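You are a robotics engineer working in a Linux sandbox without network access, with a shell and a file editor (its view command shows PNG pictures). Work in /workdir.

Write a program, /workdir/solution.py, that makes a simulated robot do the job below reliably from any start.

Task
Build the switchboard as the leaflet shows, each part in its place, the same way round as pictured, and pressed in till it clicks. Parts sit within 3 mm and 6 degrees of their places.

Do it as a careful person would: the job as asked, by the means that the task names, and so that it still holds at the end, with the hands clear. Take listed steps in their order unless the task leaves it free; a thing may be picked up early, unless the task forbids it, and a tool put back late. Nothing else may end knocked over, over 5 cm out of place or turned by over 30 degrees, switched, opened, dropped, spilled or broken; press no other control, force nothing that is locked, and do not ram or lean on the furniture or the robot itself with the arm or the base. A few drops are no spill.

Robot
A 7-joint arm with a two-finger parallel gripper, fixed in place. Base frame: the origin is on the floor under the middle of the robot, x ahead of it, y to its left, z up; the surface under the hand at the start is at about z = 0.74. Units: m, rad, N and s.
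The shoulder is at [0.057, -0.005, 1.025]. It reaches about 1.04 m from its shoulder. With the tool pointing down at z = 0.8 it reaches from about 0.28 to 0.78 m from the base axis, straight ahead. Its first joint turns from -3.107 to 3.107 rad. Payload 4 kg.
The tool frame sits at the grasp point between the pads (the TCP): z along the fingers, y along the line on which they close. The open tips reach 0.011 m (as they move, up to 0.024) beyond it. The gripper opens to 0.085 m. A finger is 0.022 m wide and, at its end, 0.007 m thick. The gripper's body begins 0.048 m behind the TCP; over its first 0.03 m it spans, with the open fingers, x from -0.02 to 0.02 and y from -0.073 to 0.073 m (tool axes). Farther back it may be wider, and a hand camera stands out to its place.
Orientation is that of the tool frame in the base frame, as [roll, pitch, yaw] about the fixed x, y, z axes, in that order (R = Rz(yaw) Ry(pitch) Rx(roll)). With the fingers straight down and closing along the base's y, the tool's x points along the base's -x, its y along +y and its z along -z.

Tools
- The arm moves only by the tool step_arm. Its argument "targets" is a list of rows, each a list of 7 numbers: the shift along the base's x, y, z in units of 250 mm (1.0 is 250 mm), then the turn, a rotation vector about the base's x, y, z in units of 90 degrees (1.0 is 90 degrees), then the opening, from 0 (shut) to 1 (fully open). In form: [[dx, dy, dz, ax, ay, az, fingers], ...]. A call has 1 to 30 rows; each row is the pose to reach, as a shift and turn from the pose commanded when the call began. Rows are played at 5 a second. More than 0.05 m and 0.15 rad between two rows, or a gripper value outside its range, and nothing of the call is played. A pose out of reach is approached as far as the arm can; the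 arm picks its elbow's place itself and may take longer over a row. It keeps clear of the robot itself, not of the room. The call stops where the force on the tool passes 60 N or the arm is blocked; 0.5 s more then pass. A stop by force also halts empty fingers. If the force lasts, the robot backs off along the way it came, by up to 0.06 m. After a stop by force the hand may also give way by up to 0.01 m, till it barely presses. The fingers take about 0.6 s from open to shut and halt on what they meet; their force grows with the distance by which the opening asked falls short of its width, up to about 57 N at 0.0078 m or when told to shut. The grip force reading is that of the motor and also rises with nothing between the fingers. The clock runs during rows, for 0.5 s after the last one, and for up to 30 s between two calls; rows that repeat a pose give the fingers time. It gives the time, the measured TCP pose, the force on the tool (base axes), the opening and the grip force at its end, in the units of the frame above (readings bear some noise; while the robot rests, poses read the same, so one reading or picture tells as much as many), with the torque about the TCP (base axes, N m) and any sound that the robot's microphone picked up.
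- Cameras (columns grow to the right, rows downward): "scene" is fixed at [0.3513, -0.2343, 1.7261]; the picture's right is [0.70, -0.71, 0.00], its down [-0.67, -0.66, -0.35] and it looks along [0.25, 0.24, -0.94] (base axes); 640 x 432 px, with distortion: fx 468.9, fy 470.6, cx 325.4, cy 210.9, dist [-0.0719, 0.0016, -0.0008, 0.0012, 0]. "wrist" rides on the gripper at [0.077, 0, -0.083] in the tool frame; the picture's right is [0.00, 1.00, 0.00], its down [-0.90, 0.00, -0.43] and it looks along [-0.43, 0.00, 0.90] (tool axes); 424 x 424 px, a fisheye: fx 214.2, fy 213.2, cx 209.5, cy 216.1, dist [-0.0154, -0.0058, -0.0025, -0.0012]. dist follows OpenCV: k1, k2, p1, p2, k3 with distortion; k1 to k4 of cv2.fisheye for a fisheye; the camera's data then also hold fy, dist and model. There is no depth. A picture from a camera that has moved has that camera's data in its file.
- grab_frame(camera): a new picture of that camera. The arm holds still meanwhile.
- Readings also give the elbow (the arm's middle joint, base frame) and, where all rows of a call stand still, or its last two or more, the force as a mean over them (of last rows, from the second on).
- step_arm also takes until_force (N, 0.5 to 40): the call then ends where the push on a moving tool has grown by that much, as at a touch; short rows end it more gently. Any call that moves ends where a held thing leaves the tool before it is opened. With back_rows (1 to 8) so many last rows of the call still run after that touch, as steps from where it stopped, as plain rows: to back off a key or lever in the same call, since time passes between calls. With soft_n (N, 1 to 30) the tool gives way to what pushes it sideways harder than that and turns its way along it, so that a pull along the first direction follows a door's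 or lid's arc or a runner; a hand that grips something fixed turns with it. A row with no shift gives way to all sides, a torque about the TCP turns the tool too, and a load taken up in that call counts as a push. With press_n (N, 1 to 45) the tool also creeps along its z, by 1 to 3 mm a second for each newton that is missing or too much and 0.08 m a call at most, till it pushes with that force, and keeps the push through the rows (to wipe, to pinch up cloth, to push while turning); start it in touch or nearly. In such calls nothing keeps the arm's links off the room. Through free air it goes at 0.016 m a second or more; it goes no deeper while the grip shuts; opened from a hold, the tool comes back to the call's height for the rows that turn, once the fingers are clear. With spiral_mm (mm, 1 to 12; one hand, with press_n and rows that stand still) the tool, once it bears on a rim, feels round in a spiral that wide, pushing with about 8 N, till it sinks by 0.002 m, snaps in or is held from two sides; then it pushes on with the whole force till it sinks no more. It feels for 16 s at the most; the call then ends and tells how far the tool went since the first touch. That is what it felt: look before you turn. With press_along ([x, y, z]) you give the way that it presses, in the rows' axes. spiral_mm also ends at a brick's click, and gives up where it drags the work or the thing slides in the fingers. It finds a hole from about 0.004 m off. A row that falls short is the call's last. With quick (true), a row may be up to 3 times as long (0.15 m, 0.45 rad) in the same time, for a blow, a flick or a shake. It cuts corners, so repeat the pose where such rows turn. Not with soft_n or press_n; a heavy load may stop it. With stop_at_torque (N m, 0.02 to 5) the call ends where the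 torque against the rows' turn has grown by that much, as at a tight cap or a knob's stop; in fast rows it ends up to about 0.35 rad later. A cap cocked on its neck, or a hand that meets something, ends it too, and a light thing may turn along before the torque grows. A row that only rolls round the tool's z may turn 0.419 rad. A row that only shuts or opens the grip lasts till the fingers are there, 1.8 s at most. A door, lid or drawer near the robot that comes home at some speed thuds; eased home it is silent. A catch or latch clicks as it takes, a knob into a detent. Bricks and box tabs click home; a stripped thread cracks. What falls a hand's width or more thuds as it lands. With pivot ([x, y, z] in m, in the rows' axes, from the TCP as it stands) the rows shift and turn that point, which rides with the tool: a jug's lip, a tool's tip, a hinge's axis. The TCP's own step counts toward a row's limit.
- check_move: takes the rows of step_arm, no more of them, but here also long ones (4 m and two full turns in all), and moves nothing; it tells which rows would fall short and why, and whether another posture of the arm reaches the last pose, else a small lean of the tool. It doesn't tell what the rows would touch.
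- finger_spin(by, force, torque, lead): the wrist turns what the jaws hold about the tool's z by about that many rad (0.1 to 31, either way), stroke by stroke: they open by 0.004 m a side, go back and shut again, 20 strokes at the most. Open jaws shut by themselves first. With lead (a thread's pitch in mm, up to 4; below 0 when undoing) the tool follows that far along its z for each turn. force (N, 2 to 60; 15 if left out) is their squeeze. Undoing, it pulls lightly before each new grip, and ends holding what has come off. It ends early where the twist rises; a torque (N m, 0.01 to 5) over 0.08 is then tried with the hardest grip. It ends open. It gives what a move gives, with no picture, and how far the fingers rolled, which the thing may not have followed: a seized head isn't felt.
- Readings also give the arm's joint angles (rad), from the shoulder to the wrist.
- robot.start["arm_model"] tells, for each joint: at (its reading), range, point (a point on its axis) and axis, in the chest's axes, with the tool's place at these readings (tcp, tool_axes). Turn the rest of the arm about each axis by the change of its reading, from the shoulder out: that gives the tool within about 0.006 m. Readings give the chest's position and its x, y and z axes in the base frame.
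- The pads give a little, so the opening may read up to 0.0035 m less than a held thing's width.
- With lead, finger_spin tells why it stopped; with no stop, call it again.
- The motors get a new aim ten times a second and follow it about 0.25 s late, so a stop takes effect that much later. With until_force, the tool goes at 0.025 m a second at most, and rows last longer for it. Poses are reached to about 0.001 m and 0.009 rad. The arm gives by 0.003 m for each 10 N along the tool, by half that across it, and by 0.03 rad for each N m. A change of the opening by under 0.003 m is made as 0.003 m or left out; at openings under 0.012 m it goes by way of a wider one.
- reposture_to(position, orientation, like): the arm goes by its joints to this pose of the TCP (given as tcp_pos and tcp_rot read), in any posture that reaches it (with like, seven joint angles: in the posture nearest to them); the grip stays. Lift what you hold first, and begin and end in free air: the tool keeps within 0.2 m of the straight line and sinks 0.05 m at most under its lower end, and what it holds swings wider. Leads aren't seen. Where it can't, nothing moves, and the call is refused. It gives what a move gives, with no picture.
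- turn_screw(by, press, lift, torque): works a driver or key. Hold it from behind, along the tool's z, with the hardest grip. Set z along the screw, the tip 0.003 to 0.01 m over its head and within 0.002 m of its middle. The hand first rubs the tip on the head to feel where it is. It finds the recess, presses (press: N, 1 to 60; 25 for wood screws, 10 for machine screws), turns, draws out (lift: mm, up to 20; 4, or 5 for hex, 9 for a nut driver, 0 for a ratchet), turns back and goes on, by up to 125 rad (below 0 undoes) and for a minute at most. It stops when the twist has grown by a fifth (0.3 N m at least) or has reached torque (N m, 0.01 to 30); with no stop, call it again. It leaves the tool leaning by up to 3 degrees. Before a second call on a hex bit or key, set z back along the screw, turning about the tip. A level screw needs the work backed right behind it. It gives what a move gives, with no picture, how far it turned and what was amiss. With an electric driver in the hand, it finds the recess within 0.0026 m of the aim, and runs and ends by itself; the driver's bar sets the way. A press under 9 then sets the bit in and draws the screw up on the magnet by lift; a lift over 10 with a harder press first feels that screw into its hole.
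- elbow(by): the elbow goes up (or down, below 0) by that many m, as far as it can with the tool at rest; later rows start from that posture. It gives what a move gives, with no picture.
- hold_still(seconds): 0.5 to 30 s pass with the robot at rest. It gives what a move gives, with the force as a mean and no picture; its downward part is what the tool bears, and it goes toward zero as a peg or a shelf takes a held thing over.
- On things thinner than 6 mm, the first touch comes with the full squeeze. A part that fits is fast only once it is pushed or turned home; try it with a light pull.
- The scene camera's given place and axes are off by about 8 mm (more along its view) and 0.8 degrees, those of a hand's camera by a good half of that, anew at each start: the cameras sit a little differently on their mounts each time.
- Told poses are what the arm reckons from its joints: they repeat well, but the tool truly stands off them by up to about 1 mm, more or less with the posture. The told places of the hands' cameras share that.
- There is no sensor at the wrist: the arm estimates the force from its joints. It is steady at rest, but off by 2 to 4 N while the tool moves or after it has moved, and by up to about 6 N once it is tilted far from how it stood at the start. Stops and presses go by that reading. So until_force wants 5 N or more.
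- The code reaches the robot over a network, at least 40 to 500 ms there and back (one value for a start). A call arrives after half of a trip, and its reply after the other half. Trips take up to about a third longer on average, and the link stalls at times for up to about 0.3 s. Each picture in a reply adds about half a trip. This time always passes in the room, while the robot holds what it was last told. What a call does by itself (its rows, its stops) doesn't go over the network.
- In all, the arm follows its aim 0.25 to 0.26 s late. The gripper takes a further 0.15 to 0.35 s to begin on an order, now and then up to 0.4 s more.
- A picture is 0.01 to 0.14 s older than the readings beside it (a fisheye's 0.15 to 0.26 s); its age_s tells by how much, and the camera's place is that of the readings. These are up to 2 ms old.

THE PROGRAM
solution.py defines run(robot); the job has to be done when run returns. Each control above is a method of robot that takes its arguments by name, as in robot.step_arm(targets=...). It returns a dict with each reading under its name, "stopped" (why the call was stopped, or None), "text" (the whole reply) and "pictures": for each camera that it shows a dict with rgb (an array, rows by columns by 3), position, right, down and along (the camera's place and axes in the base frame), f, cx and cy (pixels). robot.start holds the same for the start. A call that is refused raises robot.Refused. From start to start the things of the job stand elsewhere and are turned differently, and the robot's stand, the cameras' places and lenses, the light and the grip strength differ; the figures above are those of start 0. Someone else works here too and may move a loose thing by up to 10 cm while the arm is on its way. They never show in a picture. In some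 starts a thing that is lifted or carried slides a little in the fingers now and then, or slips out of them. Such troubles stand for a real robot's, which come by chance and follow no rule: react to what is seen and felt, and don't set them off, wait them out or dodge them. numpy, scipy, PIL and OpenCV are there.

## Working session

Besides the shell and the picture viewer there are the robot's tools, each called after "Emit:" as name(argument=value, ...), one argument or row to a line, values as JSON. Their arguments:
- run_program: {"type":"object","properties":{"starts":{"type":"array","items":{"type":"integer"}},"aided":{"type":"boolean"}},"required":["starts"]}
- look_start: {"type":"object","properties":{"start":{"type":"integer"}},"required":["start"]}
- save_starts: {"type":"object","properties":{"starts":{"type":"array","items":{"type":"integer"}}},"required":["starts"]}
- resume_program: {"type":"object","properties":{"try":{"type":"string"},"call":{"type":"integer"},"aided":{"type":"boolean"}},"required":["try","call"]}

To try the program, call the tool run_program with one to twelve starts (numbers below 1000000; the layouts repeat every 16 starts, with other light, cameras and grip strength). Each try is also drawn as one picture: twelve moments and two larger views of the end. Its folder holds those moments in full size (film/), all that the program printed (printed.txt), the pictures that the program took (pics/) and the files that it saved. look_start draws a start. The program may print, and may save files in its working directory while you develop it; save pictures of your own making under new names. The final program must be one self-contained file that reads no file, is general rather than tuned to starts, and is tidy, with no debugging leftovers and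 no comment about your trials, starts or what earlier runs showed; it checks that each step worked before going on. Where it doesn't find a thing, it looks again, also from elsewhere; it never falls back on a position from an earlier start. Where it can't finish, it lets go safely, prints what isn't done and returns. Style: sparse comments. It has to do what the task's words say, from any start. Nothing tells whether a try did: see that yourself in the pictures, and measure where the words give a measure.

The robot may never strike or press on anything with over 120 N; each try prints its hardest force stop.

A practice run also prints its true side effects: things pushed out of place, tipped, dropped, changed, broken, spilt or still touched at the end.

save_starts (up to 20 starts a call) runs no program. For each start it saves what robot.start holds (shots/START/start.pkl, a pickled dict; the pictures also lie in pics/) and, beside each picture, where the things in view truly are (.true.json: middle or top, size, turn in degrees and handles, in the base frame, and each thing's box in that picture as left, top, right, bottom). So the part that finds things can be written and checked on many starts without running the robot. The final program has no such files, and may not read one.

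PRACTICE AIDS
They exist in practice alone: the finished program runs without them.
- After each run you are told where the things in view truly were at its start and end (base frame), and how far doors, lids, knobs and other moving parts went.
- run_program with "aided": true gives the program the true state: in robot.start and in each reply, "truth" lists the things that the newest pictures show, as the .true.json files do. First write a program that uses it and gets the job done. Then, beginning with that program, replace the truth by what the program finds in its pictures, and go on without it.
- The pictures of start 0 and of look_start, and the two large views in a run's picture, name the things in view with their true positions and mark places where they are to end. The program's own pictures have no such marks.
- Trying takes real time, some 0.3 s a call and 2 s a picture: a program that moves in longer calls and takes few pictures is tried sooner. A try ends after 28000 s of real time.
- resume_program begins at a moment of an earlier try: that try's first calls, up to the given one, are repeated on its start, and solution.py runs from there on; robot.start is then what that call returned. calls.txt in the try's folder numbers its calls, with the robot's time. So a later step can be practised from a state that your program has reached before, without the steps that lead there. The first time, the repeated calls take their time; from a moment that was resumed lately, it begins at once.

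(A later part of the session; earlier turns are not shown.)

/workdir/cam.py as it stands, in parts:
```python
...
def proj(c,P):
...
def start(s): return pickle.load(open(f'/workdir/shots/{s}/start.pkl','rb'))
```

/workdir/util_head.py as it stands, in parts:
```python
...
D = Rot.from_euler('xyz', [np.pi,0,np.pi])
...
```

```bash
cd /workdir; cut -c1-210 runs/004_start0/printed.txt | head -50; grep touch runs/004_start0/printed.txt; grep -A14 'stopped in row' runs/004_start0/printed.txt | head -20 | cut -c1-200
python3 - <<'E'
from cam import *
L=pickle.load(open('runs/004_start0/log.pkl','rb'))
def br(im): return np.clip((im/255.)**0.75*290,0,255).astype(np.uint8)
H=[l for l in L if l['name']=='hand']
ims=[]
for l in H:
    u=proj(l['pic'],np.array(l['state']['tcp_pos'])-0.1*np.array([0.96,0,-0.26])).astype(int); print(u)
    im=cv2.copyMakeBorder(br(l['pic']['rgb'][...,::-1]),200,200,200,200,0)
    ims.append(cv2.resize(im[u[1]+60:u[1]+340,u[0]+60:u[0]+340],None,fx=1.9,fy=1.9,interpolation=cv2.INTER_CUBIC))
cv2.imwrite('v/a.png',np.vstack([np.hstack(ims[:3]),np.hstack(ims[4:7])]))
E
```

```text
time_s: 1.7
tcp_pos: [0.4503, 0.0999, 0.9995]
tcp_rot: [-3.141, 0.0, -3.142]
wrist_force: [-0.2, -3.4, 1.2]
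torque: [0.44, -0.06, 0.06]
grip_width: 0.0851
grasp_force: 0.0
joint angles: [-0.513, 0.506, -1.147, 1.669, 0.478, 1.283, 2.414]
elbow: [0.229, -0.106, 1.396]
chest position: [-0.0, -0.0, 1.0248]
chest axes: [[1.0, 0.0, 0.0], [0.0, 1.0, 0.0], [0.0, 0.0, 1.0]]
go [0.592  0.205  0.8956] err mm [-0.6  0.3  0.1] deg [-0.09  0.11  0.09] q [-0.044, 0.916, -0.895, 1.234, 0.698, 1.304, 2.314] F [-2.6, -1.2, 0.8] w 0.0851 None
go [0.6193 0.205  0.8449] err mm [0.3 0.3 0. ] deg [0.09 0.24 0.07] q [0.073, 1.194, -0.853, 0.744, 0.635, 1.644, 2.534] F [-2.3, -1.8, 0.2] w 0.0851 None
go [0.5525 0.205  0.8982] err mm [-0.3 -0.7  0.4] deg [ 0.09 -0.57 -0.06] q [-0.024, 0.63, -0.78, 1.78, 0.955, 0.792, 1.888] F [-0.5, 0.9, 0.2] w 0.0851 None
go [0.581  0.2327 0.8762] err mm [ 0.2 -0.  -0.5] deg [-0.08  0.09 -0.21] q [-0.105, 1.216, -1.457, 1.251, 1.197, 1.58, 3.058] F [1.4, -3.3, 0.2] w 0.0851 None
go [0.6045 0.205  0.8472] err mm [-0.1  0.2  0.2] deg [-0.09 -0.11 -0.09] q [-0.138, 1.196, -1.307, 1.237, 1.129, 1.463, 2.115] F [-0.7, -1.3, 0.8] w 0.0851 None
go [0.5702 0.1998 0.8986] err mm [ 0.3 -0.1  0.2] deg [0.37 0.24 0.29] q [-0.099, 0.977, -1.196, 1.407, 1.07, 1.415, 1.213] F [-1.1, -1.7, 1.3] w 0.0851 None
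go [0.565  0.168  0.8569] err mm [-0.3 -0.2  0. ] deg [-0.23 -0.09 -0.22] q [-0.216, 1.002, -1.11, 1.443, 0.916, 1.265, 0.583] F [-0.1, -2.7, 1.5] w 0.0851 None
go [0.565  0.2075 0.8988] err mm [-0.2  0.6 -0.2] deg [0.33 0.31 0.1 ] q [0.091, 0.983, -0.988, 1.19, 0.923, 1.571, 0.55] F [2.1, -1.3, -0.3] w 0.0851 None
go [0.5459 0.1859 0.8956] err mm [ 0.5 -0.4  0.4] deg [-0.1   0.23 -0.08] q [-0.141, 0.85, -0.97, 1.438, 0.716, 1.234, -0.124] F [2.3, -1.4, 1.0] w 0.0851 None
go [0.528  0.205  0.8569] err mm [-0.3 -0.2  0.1] deg [-0.09  0.11  0.  ] q [-0.016, 0.805, -0.754, 1.531, 0.606, 1.054, -0.892] F [-1.2, -2.1, 1.1] w 0.0851 None
go [0.5675 0.205  0.8988] err mm [-0.   0.5 -0.7] deg [-0.09 -0.33  0.25] q [0.098, 0.949, -0.599, 0.995, 0.349, 1.536, -0.585] F [-1.1, -2.9, -0.4] w 0.0851 None
go [0.5459 0.2241 0.8956] err mm [ 0.1 -0.4  1. ] deg [ 0.15  0.1  -0.09] q [0.215, 0.7, -0.375, 1.395, 0.264, 1.096, -1.417] F [-1.6, -1.6, 2.0] w 0.0851 None
go [ 0.5007 -0.0199  0.8396] err mm [-0.6  0.1 -0.8] deg [ 0.39  0.22 -0.1 ] q [-0.483, 0.681, -0.66, 1.805, 0.532, 0.845, -0.173] F [0.9, -2.1, 0.2] w 0.0851 None
go [ 0.5242 -0.0136  0.8382] err mm [0.3 0.4 0.1] deg [-0.55 -0.15  0.33] q [-0.267, 0.911, -0.578, 1.342, 0.487, 1.388, -0.119] F [-0.3, -3.2, 0.0] w 0.0851 None
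go [ 0.5429 -0.0443  0.8396] err mm [ 0.4 -0.3 -0.3] deg [-0.44  0.1  -0.09] q [-0.66, 0.913, -1.026, 1.639, 0.866, 1.108, 1.216] F [-1.5, -0.8, 1.5] w 0.0851 None
go [ 0.5366 -0.0208  0.8382] err mm [-0.  -0.2  0.7] deg [ 0.52  0.05 -0.18] q [-0.346, 0.81, -0.838, 1.765, 1.065, 1.122, 0.841] F [1.9, -2.2, -1.6] w 0.0851 None
go [ 0.5697 -0.0014  0.8299] err mm [-0.1  0.4 -0.6] deg [-0.03 -0.25  0.33] q [-0.607, 1.091, -1.234, 1.56, 1.068, 1.276, 2.615] F [-0.6, -2.2, 0.8] w 0.0851 None
go [0.5842 0.0025 0.8006] err mm [0.2 0.6 0.1] deg [ 0.03  0.22 -0.09] q [-0.435, 1.21, -1.143, 1.253, 0.991, 1.506, 2.744] F [0.1, -3.2, 0.7] w 0.0851 None
go [ 0.5432 -0.0085  0.8311] err mm [-0.7 -1.2  0.7] deg [-0.08 -0.    0.06] q [-0.88, 0.941, -1.215, 2.1, 1.557, 0.707, 2.145] F [0.7, -2.1, -0.5] w 0.0851 None
go [ 0.5124 -0.2344  0.8686] err mm [ 28.1 192.5 -22.6] deg [  4.24 -20.68   4.35] q [-0.96, 0.977, -1.314, 2.016, 1.381, 0.843, 2.4] F [-0.6, -2.0, -0.1] w 0.0851 stopped in row 3: the arm was blocked (upper a
go [ 0.5364 -0.2293  0.8106] err mm [  6.5 110.5  34. ] deg [  2.66 -20.31   3.42] q [-0.96, 1.021, -1.281, 1.752, 1.143, 1.107, 2.752] F [-1.1, -4.1, -0.7] w 0.0851 stopped in row 4: the arm was blocked (upper
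go [ 0.4891 -0.2393  0.8388] err mm [ 53.1 134.9   1.8] deg [-5.18 13.84  3.94] q [-0.946, 0.977, -1.229, 1.801, 1.124, 1.005, 2.745] F [-2.0, -3.0, 1.0] w 0.0851 stopped in row 2: the arm was blocked (upper ar
go [ 0.4817 -0.2283  0.8712] err mm [0.3 0.2 0.5] deg [0.03 0.1  0.03] q [-0.901, 0.665, -0.864, 1.899, 1.093, 0.916, 1.351] F [-0.2, -2.5, 0.4] w 0.0851 None
go [ 0.4895 -0.2496  0.8382] err mm [ 0.4 -0.2 -0.3] deg [0.04 0.22 0.11] q [-0.888, 0.74, -0.798, 1.885, 1.176, 0.864, 1.325] F [-0.1, -3.7, -0.5] w 0.0851 None
go [ 0.6 -0.1  0.9] err mm [-1.6  0.4 -0.5] deg [ 0.38 -0.11 -0.09] q [-0.714, 0.997, -1.187, 1.325, 0.906, 1.393, 2.705] F [-0.8, -2.6, 1.4] w 0.0851 None
go [ 0.715  -0.157   0.8175] err mm [-0.2 -0.5 -1.4] deg [-0.02 -0.11 -0.09] q [-0.513, 1.274, -1.066, 0.759, 1.0, 1.464, 3.002] F [-0.6, -2.6, 0.7] w 0.0851 None
go [ 0.6889 -0.157   0.8303] err mm [-0.1  0.   0.9] deg [-0.08  0.08  0.22] q [-0.857, 1.086, -1.101, 1.527, 1.274, 0.801, 2.564] F [-1.8, -0.6, -1.3] w 0.0851 None
go [ 0.6842 -0.1682  0.8303] err mm [ 0.1  0.4 -0.3] deg [-0.16  0.11 -0.21] q [-0.579, 0.981, -0.84, 1.471, 1.302, 0.965, 1.635] F [-0.9, -2.1, 0.2] w 0.0851 None
go [ 0.673  -0.1729  0.8303] err mm [ 0.9  0.1 -0.7] deg [ 0.08 -0.08  0.05] q [-0.367, 1.063, -0.693, 1.129, 1.082, 1.323, 1.117] F [0.3, -2.6, -1.2] w 0.0851 None
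go [ 0.6899 -0.1428  0.8353] err mm [-3.3  3.2 -0.3] deg [ -0.79  -1.56 -18.6 ] q [-0.824, 1.251, -1.356, 1.318, 1.251, 1.18, 3.07] F [-0.6, -0.6, -0.4] w 0.0851 stopped in row 16: the arm was blocked; the comm
go [ 0.725  -0.248   0.8025] err mm [-20.2  52.5  33.6] deg [ 0.81 -7.99 10.28] q [-0.716, 1.471, -1.749, 0.974, 1.597, 1.635, 3.06] F [-1.6, -1.9, 0.0] w 0.0851 None
go [ 0.6952 -0.2582  0.8153] err mm [14.  69.3 13.2] deg [ 1.78  8.42 27.15] q [-0.777, 1.47, -1.688, 1.243, 1.726, 1.513, 2.459] F [-0.4, -2.4, 1.4] w 0.0851 stopped in row 6: the arm was blocked (upper arm on
go [ 0.6858 -0.2636  0.8153] err mm [0.3 0.  0.3] deg [ 0.06  0.09 -0.17] q [-0.67, 1.463, -1.564, 1.103, 1.892, 1.721, 1.349] F [1.1, -3.5, -2.7] w 0.0851 None
go [ 0.689  -0.3094  0.8236] err mm [10.1 49.9 10.5] deg [ 1.08  0.91 -6.06] q [-0.777, 1.426, -1.559, 1.316, 1.925, 1.571, 1.628] F [-0.2, -2.4, -1.5] w 0.0851 stopped in row 5: the arm was blocked (upper arm 
go [ 0.6873 -0.3101  0.8236] err mm [ 0.3  0.1 -0.2] deg [ 0.09  0.04 -0.02] q [-0.668, 1.445, -1.503, 1.028, 1.936, 1.71, 1.339] F [0.9, -3.2, -1.6] w 0.0851 None
go [0.7495 0.08   0.8222] err mm [ 0.4 -1.5  0.5] deg [-0.03  0.11 -0.09] q [-0.115, 1.461, -1.688, 0.576, 1.609, 1.728, 2.676] F [-1.5, -2.5, -0.5] w 0.0851 None
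go [0.7195 0.08   0.8331] err mm [-1.   2.  -0.9] deg [-0.03 -0.27 -0.11] q [-0.442, 1.468, -1.663, 1.485, 1.859, 1.45, 2.082] F [-1.8, -2.4, 0.6] w 0.0851 None
go [0.7148 0.0718 0.8331] err mm [-0.2 -0.4  0.2] deg [0.21 0.02 0.13] q [-0.15, 1.41, -1.524, 1.101, 1.808, 1.773, 1.192] F [-0.2, -0.6, -2.2] w 0.0851 None
go [0.7161 0.0873 0.8331] err mm [ 0.4 -1.5 -0.2] deg [-0.14 -0.12 -7.48] q [-0.55, 1.513, -1.728, 1.374, 1.587, 1.3, 3.053] F [-3.4, -0.7, -0.7] w 0.0851 None
touch 1 [0.38, 0.1005, 0.7506] [0.6, -2.0, -0.2] 0.0851 0.2
touch 0.75 [0.3802, 0.1001, 0.7576] [-0.1, -0.9, 1.9] 0.0642 0.3
touch 0.6 [0.3799, 0.0997, 0.7607] [-2.4, -1.7, 1.4] 0.0513 0.3
touch 0.45 [0.3802, 0.1001, 0.7627] [-1.6, -3.1, 1.2] 0.038 0.1
touch 0.3 [0.3802, 0.1004, 0.7635] [0.3, -2.1, 0.4] 0.0251 0.1
touch 0.15 [0.3802, 0.1001, 0.7642] [0.1, -0.4, 1.6] 0.0133 0.1
touch 0 [0.3801, 0.1003, 0.7639] [0.8, -2.8, 0.3] 0.0 42.6
go [ 0.5124 -0.2344  0.8686] err mm [ 28.1 192.5 -22.6] deg [  4.24 -20.68   4.35] q [-0.96, 0.977, -1.314, 2.016, 1.381, 0.843, 2.4] F [-0.6, -2.0, -0.1] w 0.0851 stopped in row 3: the arm was blocke
go [ 0.5364 -0.2293  0.8106] err mm [  6.5 110.5  34. ] deg [  2.66 -20.31   3.42] q [-0.96, 1.021, -1.281, 1.752, 1.143, 1.107, 2.752] F [-1.1, -4.1, -0.7] w 0.0851 stopped in row 4: the arm was bloc
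go [ 0.4891 -0.2393  0.8388] err mm [ 53.1 134.9   1.8] deg [-5.18 13.84  3.94] q [-0.946, 0.977, -1.229, 1.801, 1.124, 1.005, 2.745] F [-2.0, -3.0, 1.0] w 0.0851 stopped in row 2: the arm was blocked
go [ 0.4817 -0.2283  0.8712] err mm [0.3 0.2 0.5] deg [0.03 0.1  0.03] q [-0.901, 0.665, -0.864, 1.899, 1.093, 0.916, 1.351] F [-0.2, -2.5, 0.4] w 0.0851 None
go [ 0.4895 -0.2496  0.8382] err mm [ 0.4 -0.2 -0.3] deg [0.04 0.22 0.11] q [-0.888, 0.74, -0.798, 1.885, 1.176, 0.864, 1.325] F [-0.1, -3.7, -0.5] w 0.0851 None
go [ 0.6 -0.1  0.9] err mm [-1.6  0.4 -0.5] deg [ 0.38 -0.11 -0.09] q [-0.714, 0.997, -1.187, 1.325, 0.906, 1.393, 2.705] F [-0.8, -2.6, 1.4] w 0.0851 None
go [ 0.715  -0.157   0.8175] err mm [-0.2 -0.5 -1.4] deg [-0.02 -0.11 -0.09] q [-0.513, 1.274, -1.066, 0.759, 1.0, 1.464, 3.002] F [-0.6, -2.6, 0.7] w 0.0851 None
go [ 0.6889 -0.157   0.8303] err mm [-0.1  0.   0.9] deg [-0.08  0.08  0.22] q [-0.857, 1.086, -1.101, 1.527, 1.274, 0.801, 2.564] F [-1.8, -0.6, -1.3] w 0.0851 None
go [ 0.6842 -0.1682  0.8303] err mm [ 0.1  0.4 -0.3] deg [-0.16  0.11 -0.21] q [-0.579, 0.981, -0.84, 1.471, 1.302, 0.965, 1.635] F [-0.9, -2.1, 0.2] w 0.0851 None
go [ 0.673  -0.1729  0.8303] err mm [ 0.9  0.1 -0.7] deg [ 0.08 -0.08  0.05] q [-0.367, 1.063, -0.693, 1.129, 1.082, 1.323, 1.117] F [0.3, -2.6, -1.2] w 0.0851 None
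go [ 0.6899 -0.1428  0.8353] err mm [-3.3  3.2 -0.3] deg [ -0.79  -1.56 -18.6 ] q [-0.824, 1.251, -1.356, 1.318, 1.251, 1.18, 3.07] F [-0.6, -0.6, -0.4] w 0.0851 stopped in row 16: the arm was blocked
go [ 0.725  -0.248   0.8025] err mm [-20.2  52.5  33.6] deg [ 0.81 -7.99 10.28] q [-0.716, 1.471, -1.749, 0.974, 1.597, 1.635, 3.06] F [-1.6, -1.9, 0.0] w 0.0851 None
go [ 0.6952 -0.2582  0.8153] err mm [14.  69.3 13.2] deg [ 1.78  8.42 27.15] q [-0.777, 1.47, -1.688, 1.243, 1.726, 1.513, 2.459] F [-0.4, -2.4, 1.4] w 0.0851 stopped in row 6: the arm was blocked (up
go [ 0.6858 -0.2636  0.8153] err mm [0.3 0.  0.3] deg [ 0.06  0.09 -0.17] q [-0.67, 1.463, -1.564, 1.103, 1.892, 1.721, 1.349] F [1.1, -3.5, -2.7] w 0.0851 None
go [ 0.689  -0.3094  0.8236] err mm [10.1 49.9 10.5] deg [ 1.08  0.91 -6.06] q [-0.777, 1.426, -1.559, 1.316, 1.925, 1.571, 1.628] F [-0.2, -2.4, -1.5] w 0.0851 stopped in row 5: the arm was blocked (
go [ 0.6873 -0.3101  0.8236] err mm [ 0.3  0.1 -0.2] deg [ 0.09  0.04 -0.02] q [-0.668, 1.445, -1.503, 1.028, 1.936, 1.71, 1.339] F [0.9, -3.2, -1.6] w 0.0851 None
go [0.7495 0.08   0.8222] err mm [ 0.4 -1.5  0.5] deg [-0.03  0.11 -0.09] q [-0.115, 1.461, -1.688, 0.576, 1.609, 1.728, 2.676] F [-1.5, -2.5, -0.5] w 0.0851 None
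go [0.7195 0.08   0.8331] err mm [-1.   2.  -0.9] deg [-0.03 -0.27 -0.11] q [-0.442, 1.468, -1.663, 1.485, 1.859, 1.45, 2.082] F [-1.8, -2.4, 0.6] w 0.0851 None
go [0.7148 0.0718 0.8331] err mm [-0.2 -0.4  0.2] deg [0.21 0.02 0.13] q [-0.15, 1.41, -1.524, 1.101, 1.808, 1.773, 1.192] F [-0.2, -0.6, -2.2] w 0.0851 None
go [0.7161 0.0873 0.8331] err mm [ 0.4 -1.5 -0.2] deg [-0.14 -0.12 -7.48] q [-0.55, 1.513, -1.728, 1.374, 1.587, 1.3, 3.053] F [-3.4, -0.7, -0.7] w 0.0851 None
[377  81]
[377  81]
[377  80]
[376  80]
[377  81]
[377  80]
[377  80]
```

View /workdir/v/a.png

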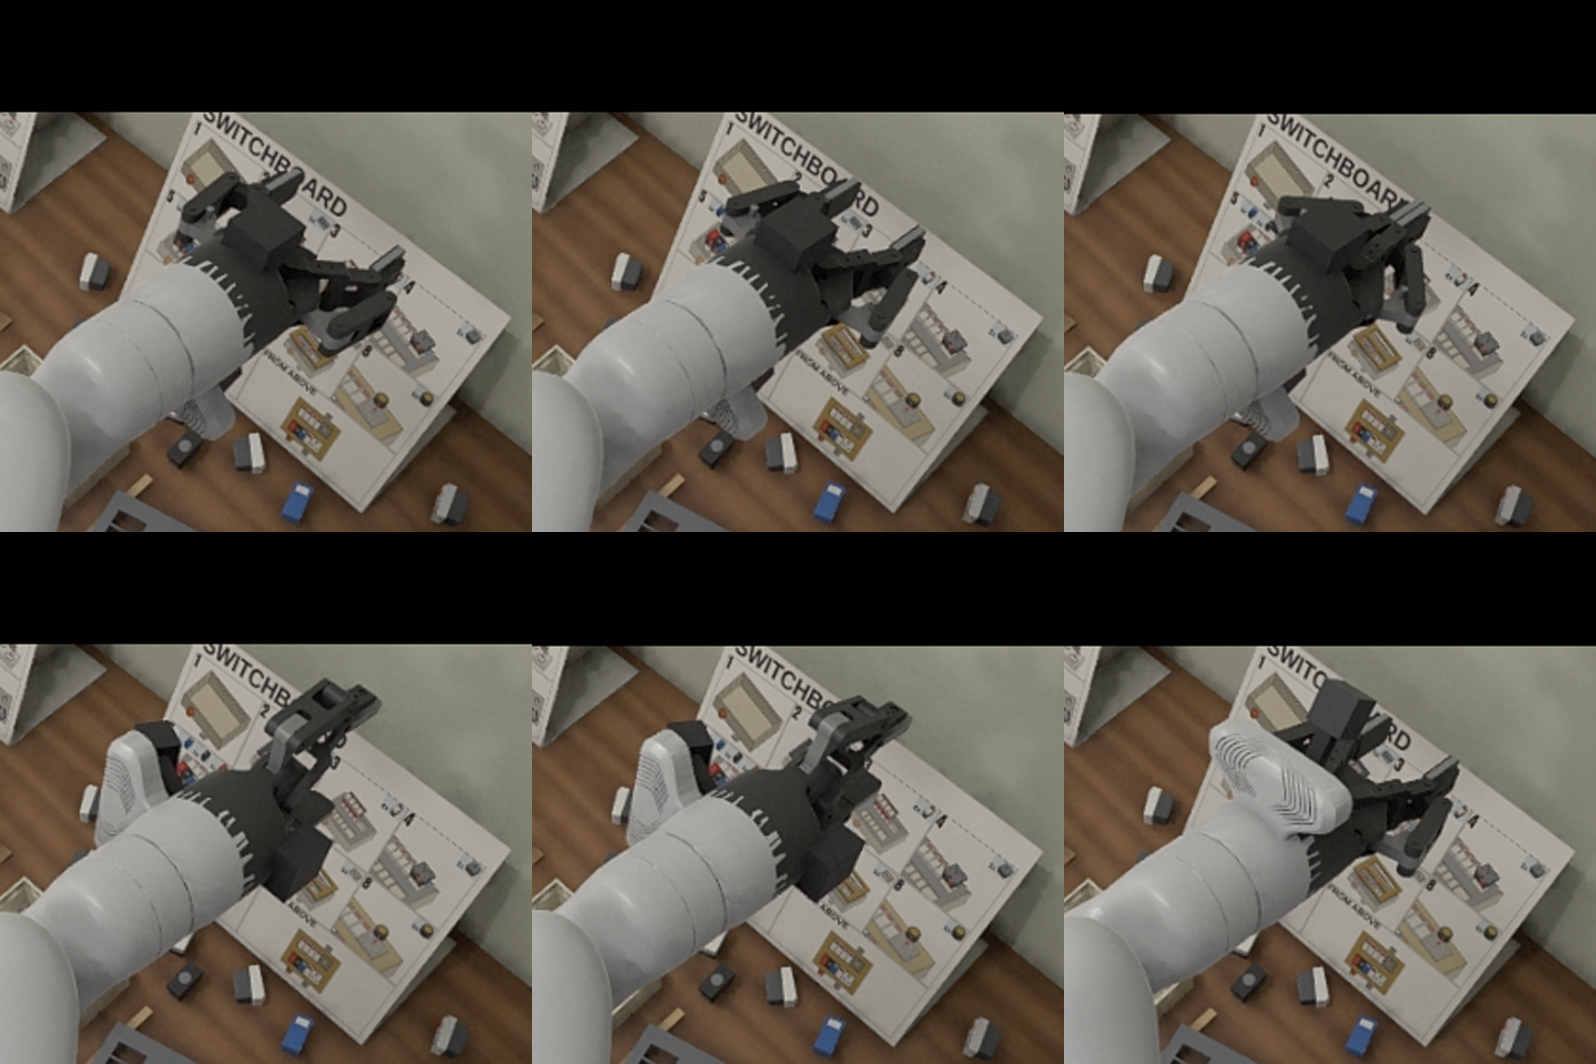

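```bash
cd /workdir; grep -o 'stopped in row.*' runs/004_start0/printed.txt | sort | uniq | cut -c1-330; cat > kin.py <<'E'
import numpy as np
from scipy.spatial.transform import Rotation as Rot
from cam import start
st=start(0); M=st['arm_model']
def fk(q,M=M,base=np.array([0,0,1.0248])):
    R=np.eye(3); t=np.zeros(3); pts=[];axs=[]
    for i in range(7):
        p=np.array(M['point'][i]); a=np.array(M['axis'][i]); a=a/np.linalg.norm(a)
        pts.append(R@p+t+base); axs.append(R@a)
        Ri=Rot.from_rotvec(a*(q[i]-M['at'][i])).as_matrix()
        t=R@(p-Ri@p)+t; R=R@Ri
    return R@np.array(M['tcp'])+t+base, R@np.array(M['tool_axes']).T, np.array(pts), np.array(axs)
E
python3 - <<'E'
from kin import *
np.set_printoptions(precision=4,suppress=True)
p,R,pts,axs=fk(np.zeros(7)); print(p,R,pts,axs,sep='\n')
print(fk([-0.716, 1.471, -1.749, 0.974, 1.597, 1.635, 3.06])[::2])
print(fk([-0.96, 0.977, -1.314, 2.016, 1.381, 0.843, 2.4])[::2])
for s in range(16): print(s,start(s)['joint angles'],start(s)['tcp_rot'],start(s)['arm_model']['point'][:2])
E
```

```text
stopped in row 16: the arm was blocked; the commanded pose is now the measured one
stopped in row 1: the force on the tool changed by as much as was asked; the commanded pose now lies on the row's line, as far along as the tool got
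stopped in row 2: the arm was blocked (upper arm on something outside); the commanded pose is now the measured one
stopped in row 3: the arm was blocked (upper arm on something outside); the commanded pose is now the measured one
stopped in row 4: the arm was blocked (upper arm on something outside); the commanded pose is now the measured one
stopped in row 5: the arm was blocked (upper arm on something outside); the commanded pose is now the measured one
stopped in row 6: the arm was blocked (upper arm on something outside); the commanded pose is now the measured one
[0.0598 0.0013 2.0693]
[[-1.     -0.0001 -0.0001]
 [ 0.0001 -1.     -0.0001]
 [-0.0001 -0.0001  1.    ]]
[[ 0.06    0.      0.8964]
 [ 0.06   -0.0054  1.0248]
 [ 0.06   -0.0118  1.2352]
 [ 0.06   -0.0054  1.4455]
 [ 0.06    0.001   1.654 ]
 [ 0.06    0.0011  1.7598]
 [ 0.0599  0.0013  1.9273]]
[[ 0.      0.      1.    ]
 [ 0.      1.      0.    ]
 [-0.     -0.     -1.    ]
 [ 0.0001  1.      0.0001]
 [ 0.      0.0001 -1.    ]
 [ 0.0001  1.      0.0001]
 [ 0.0001  0.0001 -1.    ]]
(array([ 0.7049, -0.195 ,  0.8362]), array([[ 0.06  ,  0.    ,  0.8964],
       [ 0.0565, -0.0041,  1.0248],
       [ 0.2102, -0.1463,  1.0458],
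       [ 0.3669, -0.2841,  1.073 ],
       [ 0.5628, -0.231 ,  1.1213],
       [ 0.6628, -0.2037,  1.1427],
       [ 0.6856, -0.1989,  0.9768]]))
(array([ 0.5407, -0.042 ,  0.8462]), array([[ 0.06  ,  0.    ,  0.8964],
       [ 0.0556, -0.0031,  1.0248],
       [ 0.1504, -0.1496,  1.1426],
       [ 0.2497, -0.2887,  1.2653],
       [ 0.3708, -0.1415,  1.1806],
       [ 0.4325, -0.0686,  1.135 ],
       [ 0.491 , -0.0541,  0.9787]]))
0 [-0.515, 0.428, -1.204, 1.41, 0.398, 1.569, 2.484] [-3.141, 0.0, -3.142] [[0.06, 0.0, -0.1284], [0.0574, -0.0047, 0.0]]
1 [-0.068, 0.504, 0.639, 1.419, -0.302, 1.316, -2.419] [-3.14, 0.002, -3.141] [[0.06, 0.0, -0.1284], [0.0596, -0.0054, 0.0]]
2 [-0.475, 0.387, -1.105, 1.414, 0.34, 1.548, 2.534] [3.138, 0.0, 3.14] [[0.06, 0.0, -0.1284], [0.0575, -0.0048, 0.0]]
3 [-0.805, 0.258, 0.016, 1.504, -0.003, 1.377, -2.321] [3.141, 0.0, -3.142] [[0.06, 0.0, -0.1284], [0.0561, -0.0037, 0.0]]
4 [-0.192, 0.274, -0.801, 1.515, 0.197, 1.435, 2.525] [3.141, 0.002, -3.14] [[0.06, 0.0, -0.1284], [0.059, -0.0053, 0.0]]
5 [0.564, 0.244, -0.197, 1.515, 0.049, 1.388, 2.379] [3.141, 0.0, 3.141] [[0.06, 0.0, -0.1284], [0.0629, -0.0045, 0.0]]
6 [-0.131, 0.576, -0.75, 1.381, 0.391, 1.339, 2.513] [3.142, -0.002, 3.141] [[0.06, 0.0, -0.1284], [0.0593, -0.0053, 0.0]]
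7 [-0.579, 0.407, -1.141, 1.456, 0.367, 1.513, 2.592] [3.14, -0.002, -3.14] [[0.06, 0.0, -0.1284], [0.0571, -0.0045, 0.0]]
8 [-0.754, 0.454, -1.445, 1.593, 0.452, 1.496, 2.426] [3.141, 0.0, 3.14] [[0.06, 0.0, -0.1284], [0.0563, -0.0039, 0.0]]
9 [-0.836, 0.623, -1.555, 1.429, 0.627, 1.676, 2.503] [3.14, 0.002, -3.142] [[0.06, 0.0, -0.1284], [0.056, -0.0036, 0.0]]
10 [-0.541, 0.278, 0.223, 1.634, -0.065, 1.237, -2.363] [-3.142, 0.0, -3.14] [[0.06, 0.0, -0.1284], [0.0572, -0.0046, 0.0]]
11 [0.785, 0.272, -0.024, 1.564, 0.005, 1.306, 2.332] [3.14, 0.0, -3.142] [[0.06, 0.0, -0.1284], [0.0638, -0.0038, 0.0]]
12 [-1.028, 0.218, 0.042, 1.45, -0.009, 1.473, -2.072] [3.141, 0.0, -3.141] [[0.06, 0.0, -0.1284], [0.0554, -0.0028, 0.0]]
13 [-0.764, 0.414, 0.049, 1.492, -0.019, 1.236, -2.323] [-3.14, 0.0, -3.138] [[0.06, 0.0, -0.1284], [0.0563, -0.0039, 0.0]]
14 [-0.073, 0.236, 0.602, 1.438, -0.134, 1.506, -2.471] [-3.141, 0.002, -3.142] [[0.06, 0.0, -0.1284], [0.0596, -0.0054, 0.0]]
15 [-0.185, 0.532, -0.831, 1.361, 0.389, 1.415, 2.506] [3.142, -0.002, 3.141] [[0.06, 0.0, -0.1284], [0.059, -0.0053, 0.0]]
```

```bash
cd /workdir; python3 - <<'E'
from cam import *
L=pickle.load(open('runs/004_start0/log.pkl','rb'))
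def br(im): return np.clip((im/255.)**0.75*290,0,255).astype(np.uint8)
def crop(l,c,h,f):
    u=proj(l['pic'],np.array(c)).astype(int)
    im=cv2.copyMakeBorder(br(l['pic']['rgb'][...,::-1]),100,100,100,100,0)
    return cv2.resize(im[u[1]+100-h:u[1]+100+h,u[0]+100-h:u[0]+100+h][::-1,::-1],None,fx=f,fy=f,interpolation=cv2.INTER_LANCZOS4)
N=lambda n:[l for l in L if l['name']==n]
r1=[crop(l,[0.673,-0.157,0.765],55,3.6) for l in N('dimmer')[1:5]]
r2=[crop(l,[0.732,0.111,0.756],55,3.6) for l in N('socket')[1:4]]+[crop(N('knob')[1],[0.687,-0.307,0.747],55,3.6)]
r3=[crop(l,[0.693,0.056,0.757],55,3.6) for l in N('socket')[2:4]]+[crop(l,[0.736,-0.088,0.757],55,3.6) for l in N('bell')[1:3]]
r4=[crop(N('switch')[2],[0.683,-0.248,0.751],55,3.6),crop(N('lamp')[1],[0.736,0.189,0.751],55,3.6),crop(N('lamp')[2],[0.723,0.265,0.751],55,3.6),crop(N('bell')[2],[0.748,-0.001,0.751],55,3.6)]
cv2.imwrite('v/a.png',np.vstack([np.hstack(r) for r in (r1,r2,r3,r4)]))
E
```

```text
(no output)
```

View /workdir/v/a.png

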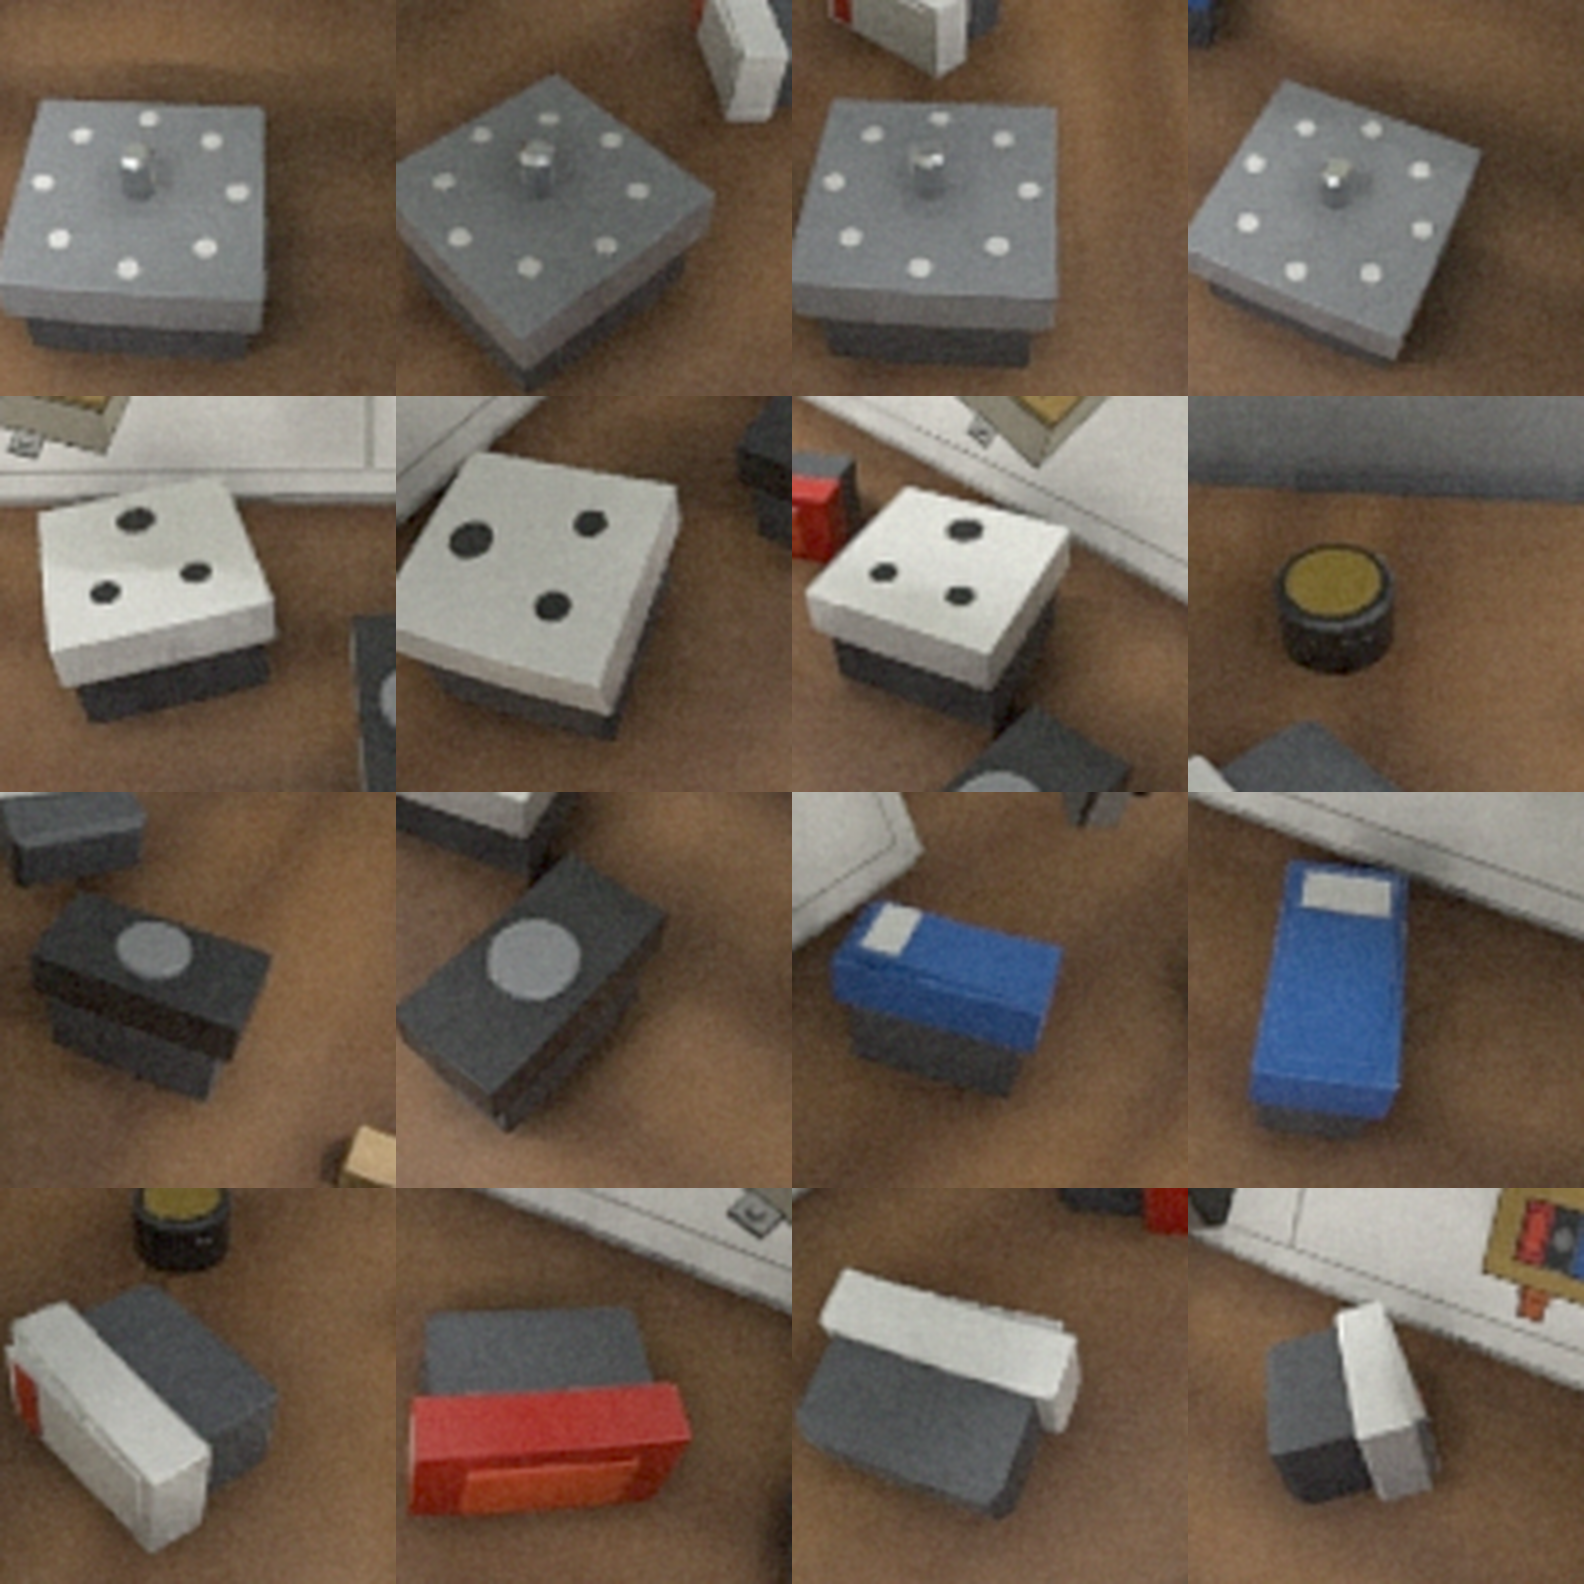

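```bash
cd /workdir; cat > meas.py <<'E'
from cam import *
from scipy.spatial.transform import Rotation as Rot
from scipy.optimize import least_squares
from scipy.ndimage import map_coordinates, gaussian_filter1d
np.set_printoptions(precision=4,suppress=True,linewidth=170)
def corr(c,d):
    R=np.array([c['right'],c['down'],c['along']]).T
    R2=R@Rot.from_rotvec(d[3:6]).as_matrix()
    o=dict(c); o['position']=np.array(c['position'])+R@d[:3]; o['right'],o['down'],o['along']=R2.T
    return o
def rect(x0,x1,y0,y1,z):
    P=[(x0,y0,z),(x1,y0,z),(x1,y1,z),(x0,y1,z)]
    return [(P[i],P[(i+1)%4]) for i in range(4)]
def crect(a,b,z): return rect(-a/2,a/2,-b/2,b/2,z)
def posts(a,b,z0,z1): return [((sx*a/2,sy*b/2,z0),(sx*a/2,sy*b/2,z1)) for sx in(-1,1) for sy in (-1,1)]
def cbox(a,b,z0,z1): return (-a/2,-b/2,z0,a/2,b/2,z1)
def hidden(P,eye,boxes,eps=0.15):
    B=np.array(boxes,float); d=eye-P
    d=np.where(abs(d)<1e-9,1e-9,d)
    t0=(B[None,:,:3]+eps-P[:,None])/d[:,None]; t1=(B[None,:,3:]-eps-P[:,None])/d[:,None]
    lo=np.minimum(t0,t1).max(2); hi=np.maximum(t0,t1).min(2)
    return ((hi>np.maximum(lo,0))&(lo<1)).any(1)
def pose(v): return Rot.from_rotvec(v[3:6]).as_matrix(), v[:3]
def prep(l):
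    if 'im' not in l: l['im']=cv2.GaussianBlur(l['pic']['rgb'].astype(np.float32),(0,0),0.5)
    return l['im']
GM=None
def gmask(L):
    S=np.array([l['pic']['rgb'].astype(np.float32).max(2) for l in L if l['cam']=='wrist' and l['state']['grip_width']>0.08])
    m=(np.percentile(S,85,axis=0)<95).astype(np.uint8)
    return cv2.dilate(m,np.ones((9,9)))>0
def match(l,c,E,boxes,R,t,rad,mask,step=1.5):
    E=np.array(E,float); ei=[];fr=[]
    for i,(a,b) in enumerate(E):
        n=max(1,int(np.linalg.norm(b-a)/step)); f=(np.arange(n)+0.5)/n
        f=f[(f*np.linalg.norm(b-a)>1.2)&((1-f)*np.linalg.norm(b-a)>1.2)]
        ei+=[i]*len(f); fr+=list(f)
    ei=np.array(ei);fr=np.array(fr)
    P=E[ei,0]+(E[ei,1]-E[ei,0])*fr[:,None]; T=E[ei,1]-E[ei,0]; T/=np.linalg.norm(T,axis=1)[:,None]
    eye=R.T@(c['position']-t)*1e3
    ok=~hidden(P,eye,boxes)
    u=proj(c,P@R.T*1e-3+t); u2=proj(c,(P+T*0.5)@R.T*1e-3+t)
    ok&=(u>8).all(1)&(u<415).all(1)
    ui=np.clip(u.round().astype(int),0,423); ok&=~mask[ui[:,1],ui[:,0]]
    ei,fr,u,u2=ei[ok],fr[ok],u[ok],u2[ok]
    if not len(u): return ei,fr,u,u,fr
    tg=u2-u; tg/=np.linalg.norm(tg,axis=1)[:,None]; n=tg[:,::-1]*[1,-1]
    s=np.arange(-rad-1,rad+1.01,0.25); im=prep(l)
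    pr=0
    for k in(-1,0,1):
        q=(u[:,None]+n[:,None]*s[None,:,None]+k*tg[:,None]).astype(np.float32)
        pr=pr+cv2.remap(im,q[...,0],q[...,1],cv2.INTER_CUBIC)/3
    g=np.linalg.norm(gaussian_filter1d(pr,2,axis=1,order=1),axis=2)*4
    pk=np.zeros_like(g); pk[:,1:-1]=g[:,1:-1]*((g[:,1:-1]>g[:,:-2])&(g[:,1:-1]>=g[:,2:]))
    sc=pk*np.exp(-0.5*(s/(0.7*rad))**2)*(abs(s)<=rad); j=np.clip(sc.argmax(1),1,len(s)-2); r=np.arange(len(j))
    a,b,cc=g[r,j-1],g[r,j],g[r,j+1]
    off=s[j]+0.25*np.clip(0.5*(a-cc)/(a-2*b+cc-1e-9),-1,1)
    ok=(sc[r,j]>0)&(b>5)
    return ei[ok],fr[ok],(u+n*off[:,None])[ok],n[ok],np.minimum(b[ok]/20,1)
def draw(l,c,E,boxes,R,t,f=4,half=None):
    im=cv2.resize(np.clip((l['pic']['rgb'][...,::-1]/255.)**0.75*290,0,255).astype(np.uint8),None,fx=f,fy=f,interpolation=cv2.INTER_CUBIC)
    E=np.array(E,float); P=np.concatenate([np.linspace(a,b,max(2,int(np.linalg.norm(b-a)/1.0))) for a,b in E])
    P=P[~hidden(P,R.T@(c['position']-t)*1e3,boxes)]
    u=(proj(c,P@R.T*1e-3+t)+0.5)*f-0.5
    for x,y in u.round().astype(int): cv2.circle(im,(x,y),1,(0,255,0),-1)
    if half:
        m=u.mean(0).astype(int); im=cv2.copyMakeBorder(im,half,half,half,half,0)[m[1]:m[1]+2*half,m[0]:m[0]+2*half]
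    return im[::-1,::-1]
def solve(objs,d,dims,free,mask,rads,fit_d=True,verbose=True):
    # objs: list of dict(model=fn(dims)->(E,boxes), views, v=pose6)
    for rad in rads:
        Ms=[]
        for o in objs:
            E,B=o['model'](dims); R,t=pose(o['v'])
            Ms.append([match(l,corr(l['pic'],d),E,B,R,t,rad,mask) for l in o['views']])
        def unpack(x):
            dd=x[:6]*1e-3 if fit_d else d; dm=dict(dims); dm.update(zip(free,x[6:6+len(free)]))
            return dd,dm,x[6+len(free):].reshape(-1,6)*1e-3
        def res(x,w=True):
            dd,dm,vs=unpack(x); out=[]
            for o,M,v in zip(objs,Ms,vs):
                E=np.array(o['model'](dm)[0],float); R,t=pose(v)
                for l,(ei,fr,u,n,wt) in zip(o['views'],M):
                    P=E[ei,0]+(E[ei,1]-E[ei,0])*fr[:,None]
                    out.append(((proj(corr(l['pic'],dd),P@R.T*1e-3+t)-u)*n).sum(1)*(wt if w else 1))
            return np.concatenate(out+[(x-x0)*0.02]) if w else out
        x0=np.r_[d*1e3,[dims[k] for k in free],np.concatenate([o['v'] for o in objs])*1e3]
        x=least_squares(res,x0,loss='cauchy',f_scale=max(0.4,rad/4),max_nfev=12).x
        d,dims,vs=unpack(x)
        for o,v in zip(objs,vs): o['v']=v
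        r=res(x,False)
        if verbose: print(rad,'n',sum(map(len,r)),'med',np.median(abs(np.concatenate(r))).round(3),d*1e3)
    if verbose: print([np.median(abs(a)).round(2) for a in r if len(a)])
    return d,dims
def frame_model(D):
    a,b,h=D['fa'],D['fb'],8
    E=crect(a,b,0)+crect(a,b,-h); B=[]
    xs=[(D['x0']+D['p']*i-D['w']/2,D['x0']+D['p']*i+D['w']/2) for i in range(4)]+[(D['xw']-D['ww']/2,D['xw']+D['ww']/2)]
    for s,l in((1,D['l']),(-1,D['l2'])):
        y0,y1=s*D['ry']-l/2,s*D['ry']+l/2
        for x0,x1 in xs: E+=rect(x0,x1,y0,y1,0)+rect(x0,x1,y0,y1,-h)
    e=[-a/2]+[v for x in xs for v in x]+[a/2]
    B+=[(e[2*i],-b/2,-h,e[2*i+1],b/2,0) for i in range(6)]
    e=[-b/2,-D['ry']-D['l2']/2,-D['ry']+D['l2']/2,D['ry']-D['l']/2,D['ry']+D['l']/2,b/2]
    B+=[(-a/2,e[2*i],-h,a/2,e[2*i+1],0) for i in range(3)]
    return E,B
E
python3 - <<'E'
from meas import *
L=pickle.load(open('runs/004_start0/log.pkl','rb')); mask=gmask(L)
N=lambda n:[l for l in L if l['name']==n]
dims=dict(fa=175,fb=141,x0=-56.25,p=22.5,w=20,xw=45,ww=42,ry=35,l=39,l2=39)
def outer(D):
    E,B=frame_model(D); return crect(175,141,0)+crect(175,141,-8),B
o=dict(model=outer,views=N('frame'),v=np.array([0.534,-0.011,0.758,0,0,np.radians(-165)]))
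d,dims=solve([o],np.zeros(6),dims,[],mask,[12,10,6,4,3,2])
print(o['v'])
l=N('frame')[0]; c=corr(l['pic'],d); R,t=pose(o['v'])
X,Y=np.meshgrid(np.arange(-100,100,0.125),np.arange(80,-80,-0.125))
uv=proj(c,np.stack([X,Y,0*X],-1)@R.T*1e-3+t).astype(np.float32)
im=cv2.remap(c['rgb'],uv[...,0],uv[...,1],cv2.INTER_CUBIC)[...,::-1].copy()
for x in range(-100,100,10): cv2.line(im,((x+100)*8,620),((x+100)*8,660),(0,255,255)); cv2.putText(im,str(x),((x+100)*8,615),0,0.5,(0,255,255))
for y in range(-80,80,10): cv2.line(im,(1380,(80-y)*8),(1420,(80-y)*8),(0,255,255)); cv2.putText(im,str(y),(1425,(80-y)*8),0,0.5,(0,255,255))
cv2.imwrite('v/a.png',im); pickle.dump((d,o['v']),open('m1.pkl','wb'))
E
```

```text
12 n 2849 med 1.447 [  9.9343  10.8083  -4.8464  18.302  -39.6806 -24.6362]
10 n 2824 med 1.502 [  16.4254   26.345    -6.292    77.4471 -103.9012   27.6817]
6 n 2507 med 1.178 [  15.6977   29.6754   -7.4776   86.3579 -110.3048   44.7674]
4 n 2225 med 0.781 [ 14.0417  29.084   -8.4435  80.7417 -98.7888  37.2701]
3 n 2038 med 0.581 [ 12.4718  28.8994  -8.7887  79.0369 -90.4201  40.1467]
2 n 1862 med 0.452 [ 12.3633  29.7411  -8.8939  81.7202 -94.5862  57.0569]
[np.float64(0.69), np.float64(0.47), np.float64(0.75), np.float64(0.34), np.float64(0.42), np.float64(0.41), np.float64(0.32)]
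[ 0.5352 -0.0133  0.7659  0.0059 -0.023  -2.9967]
```

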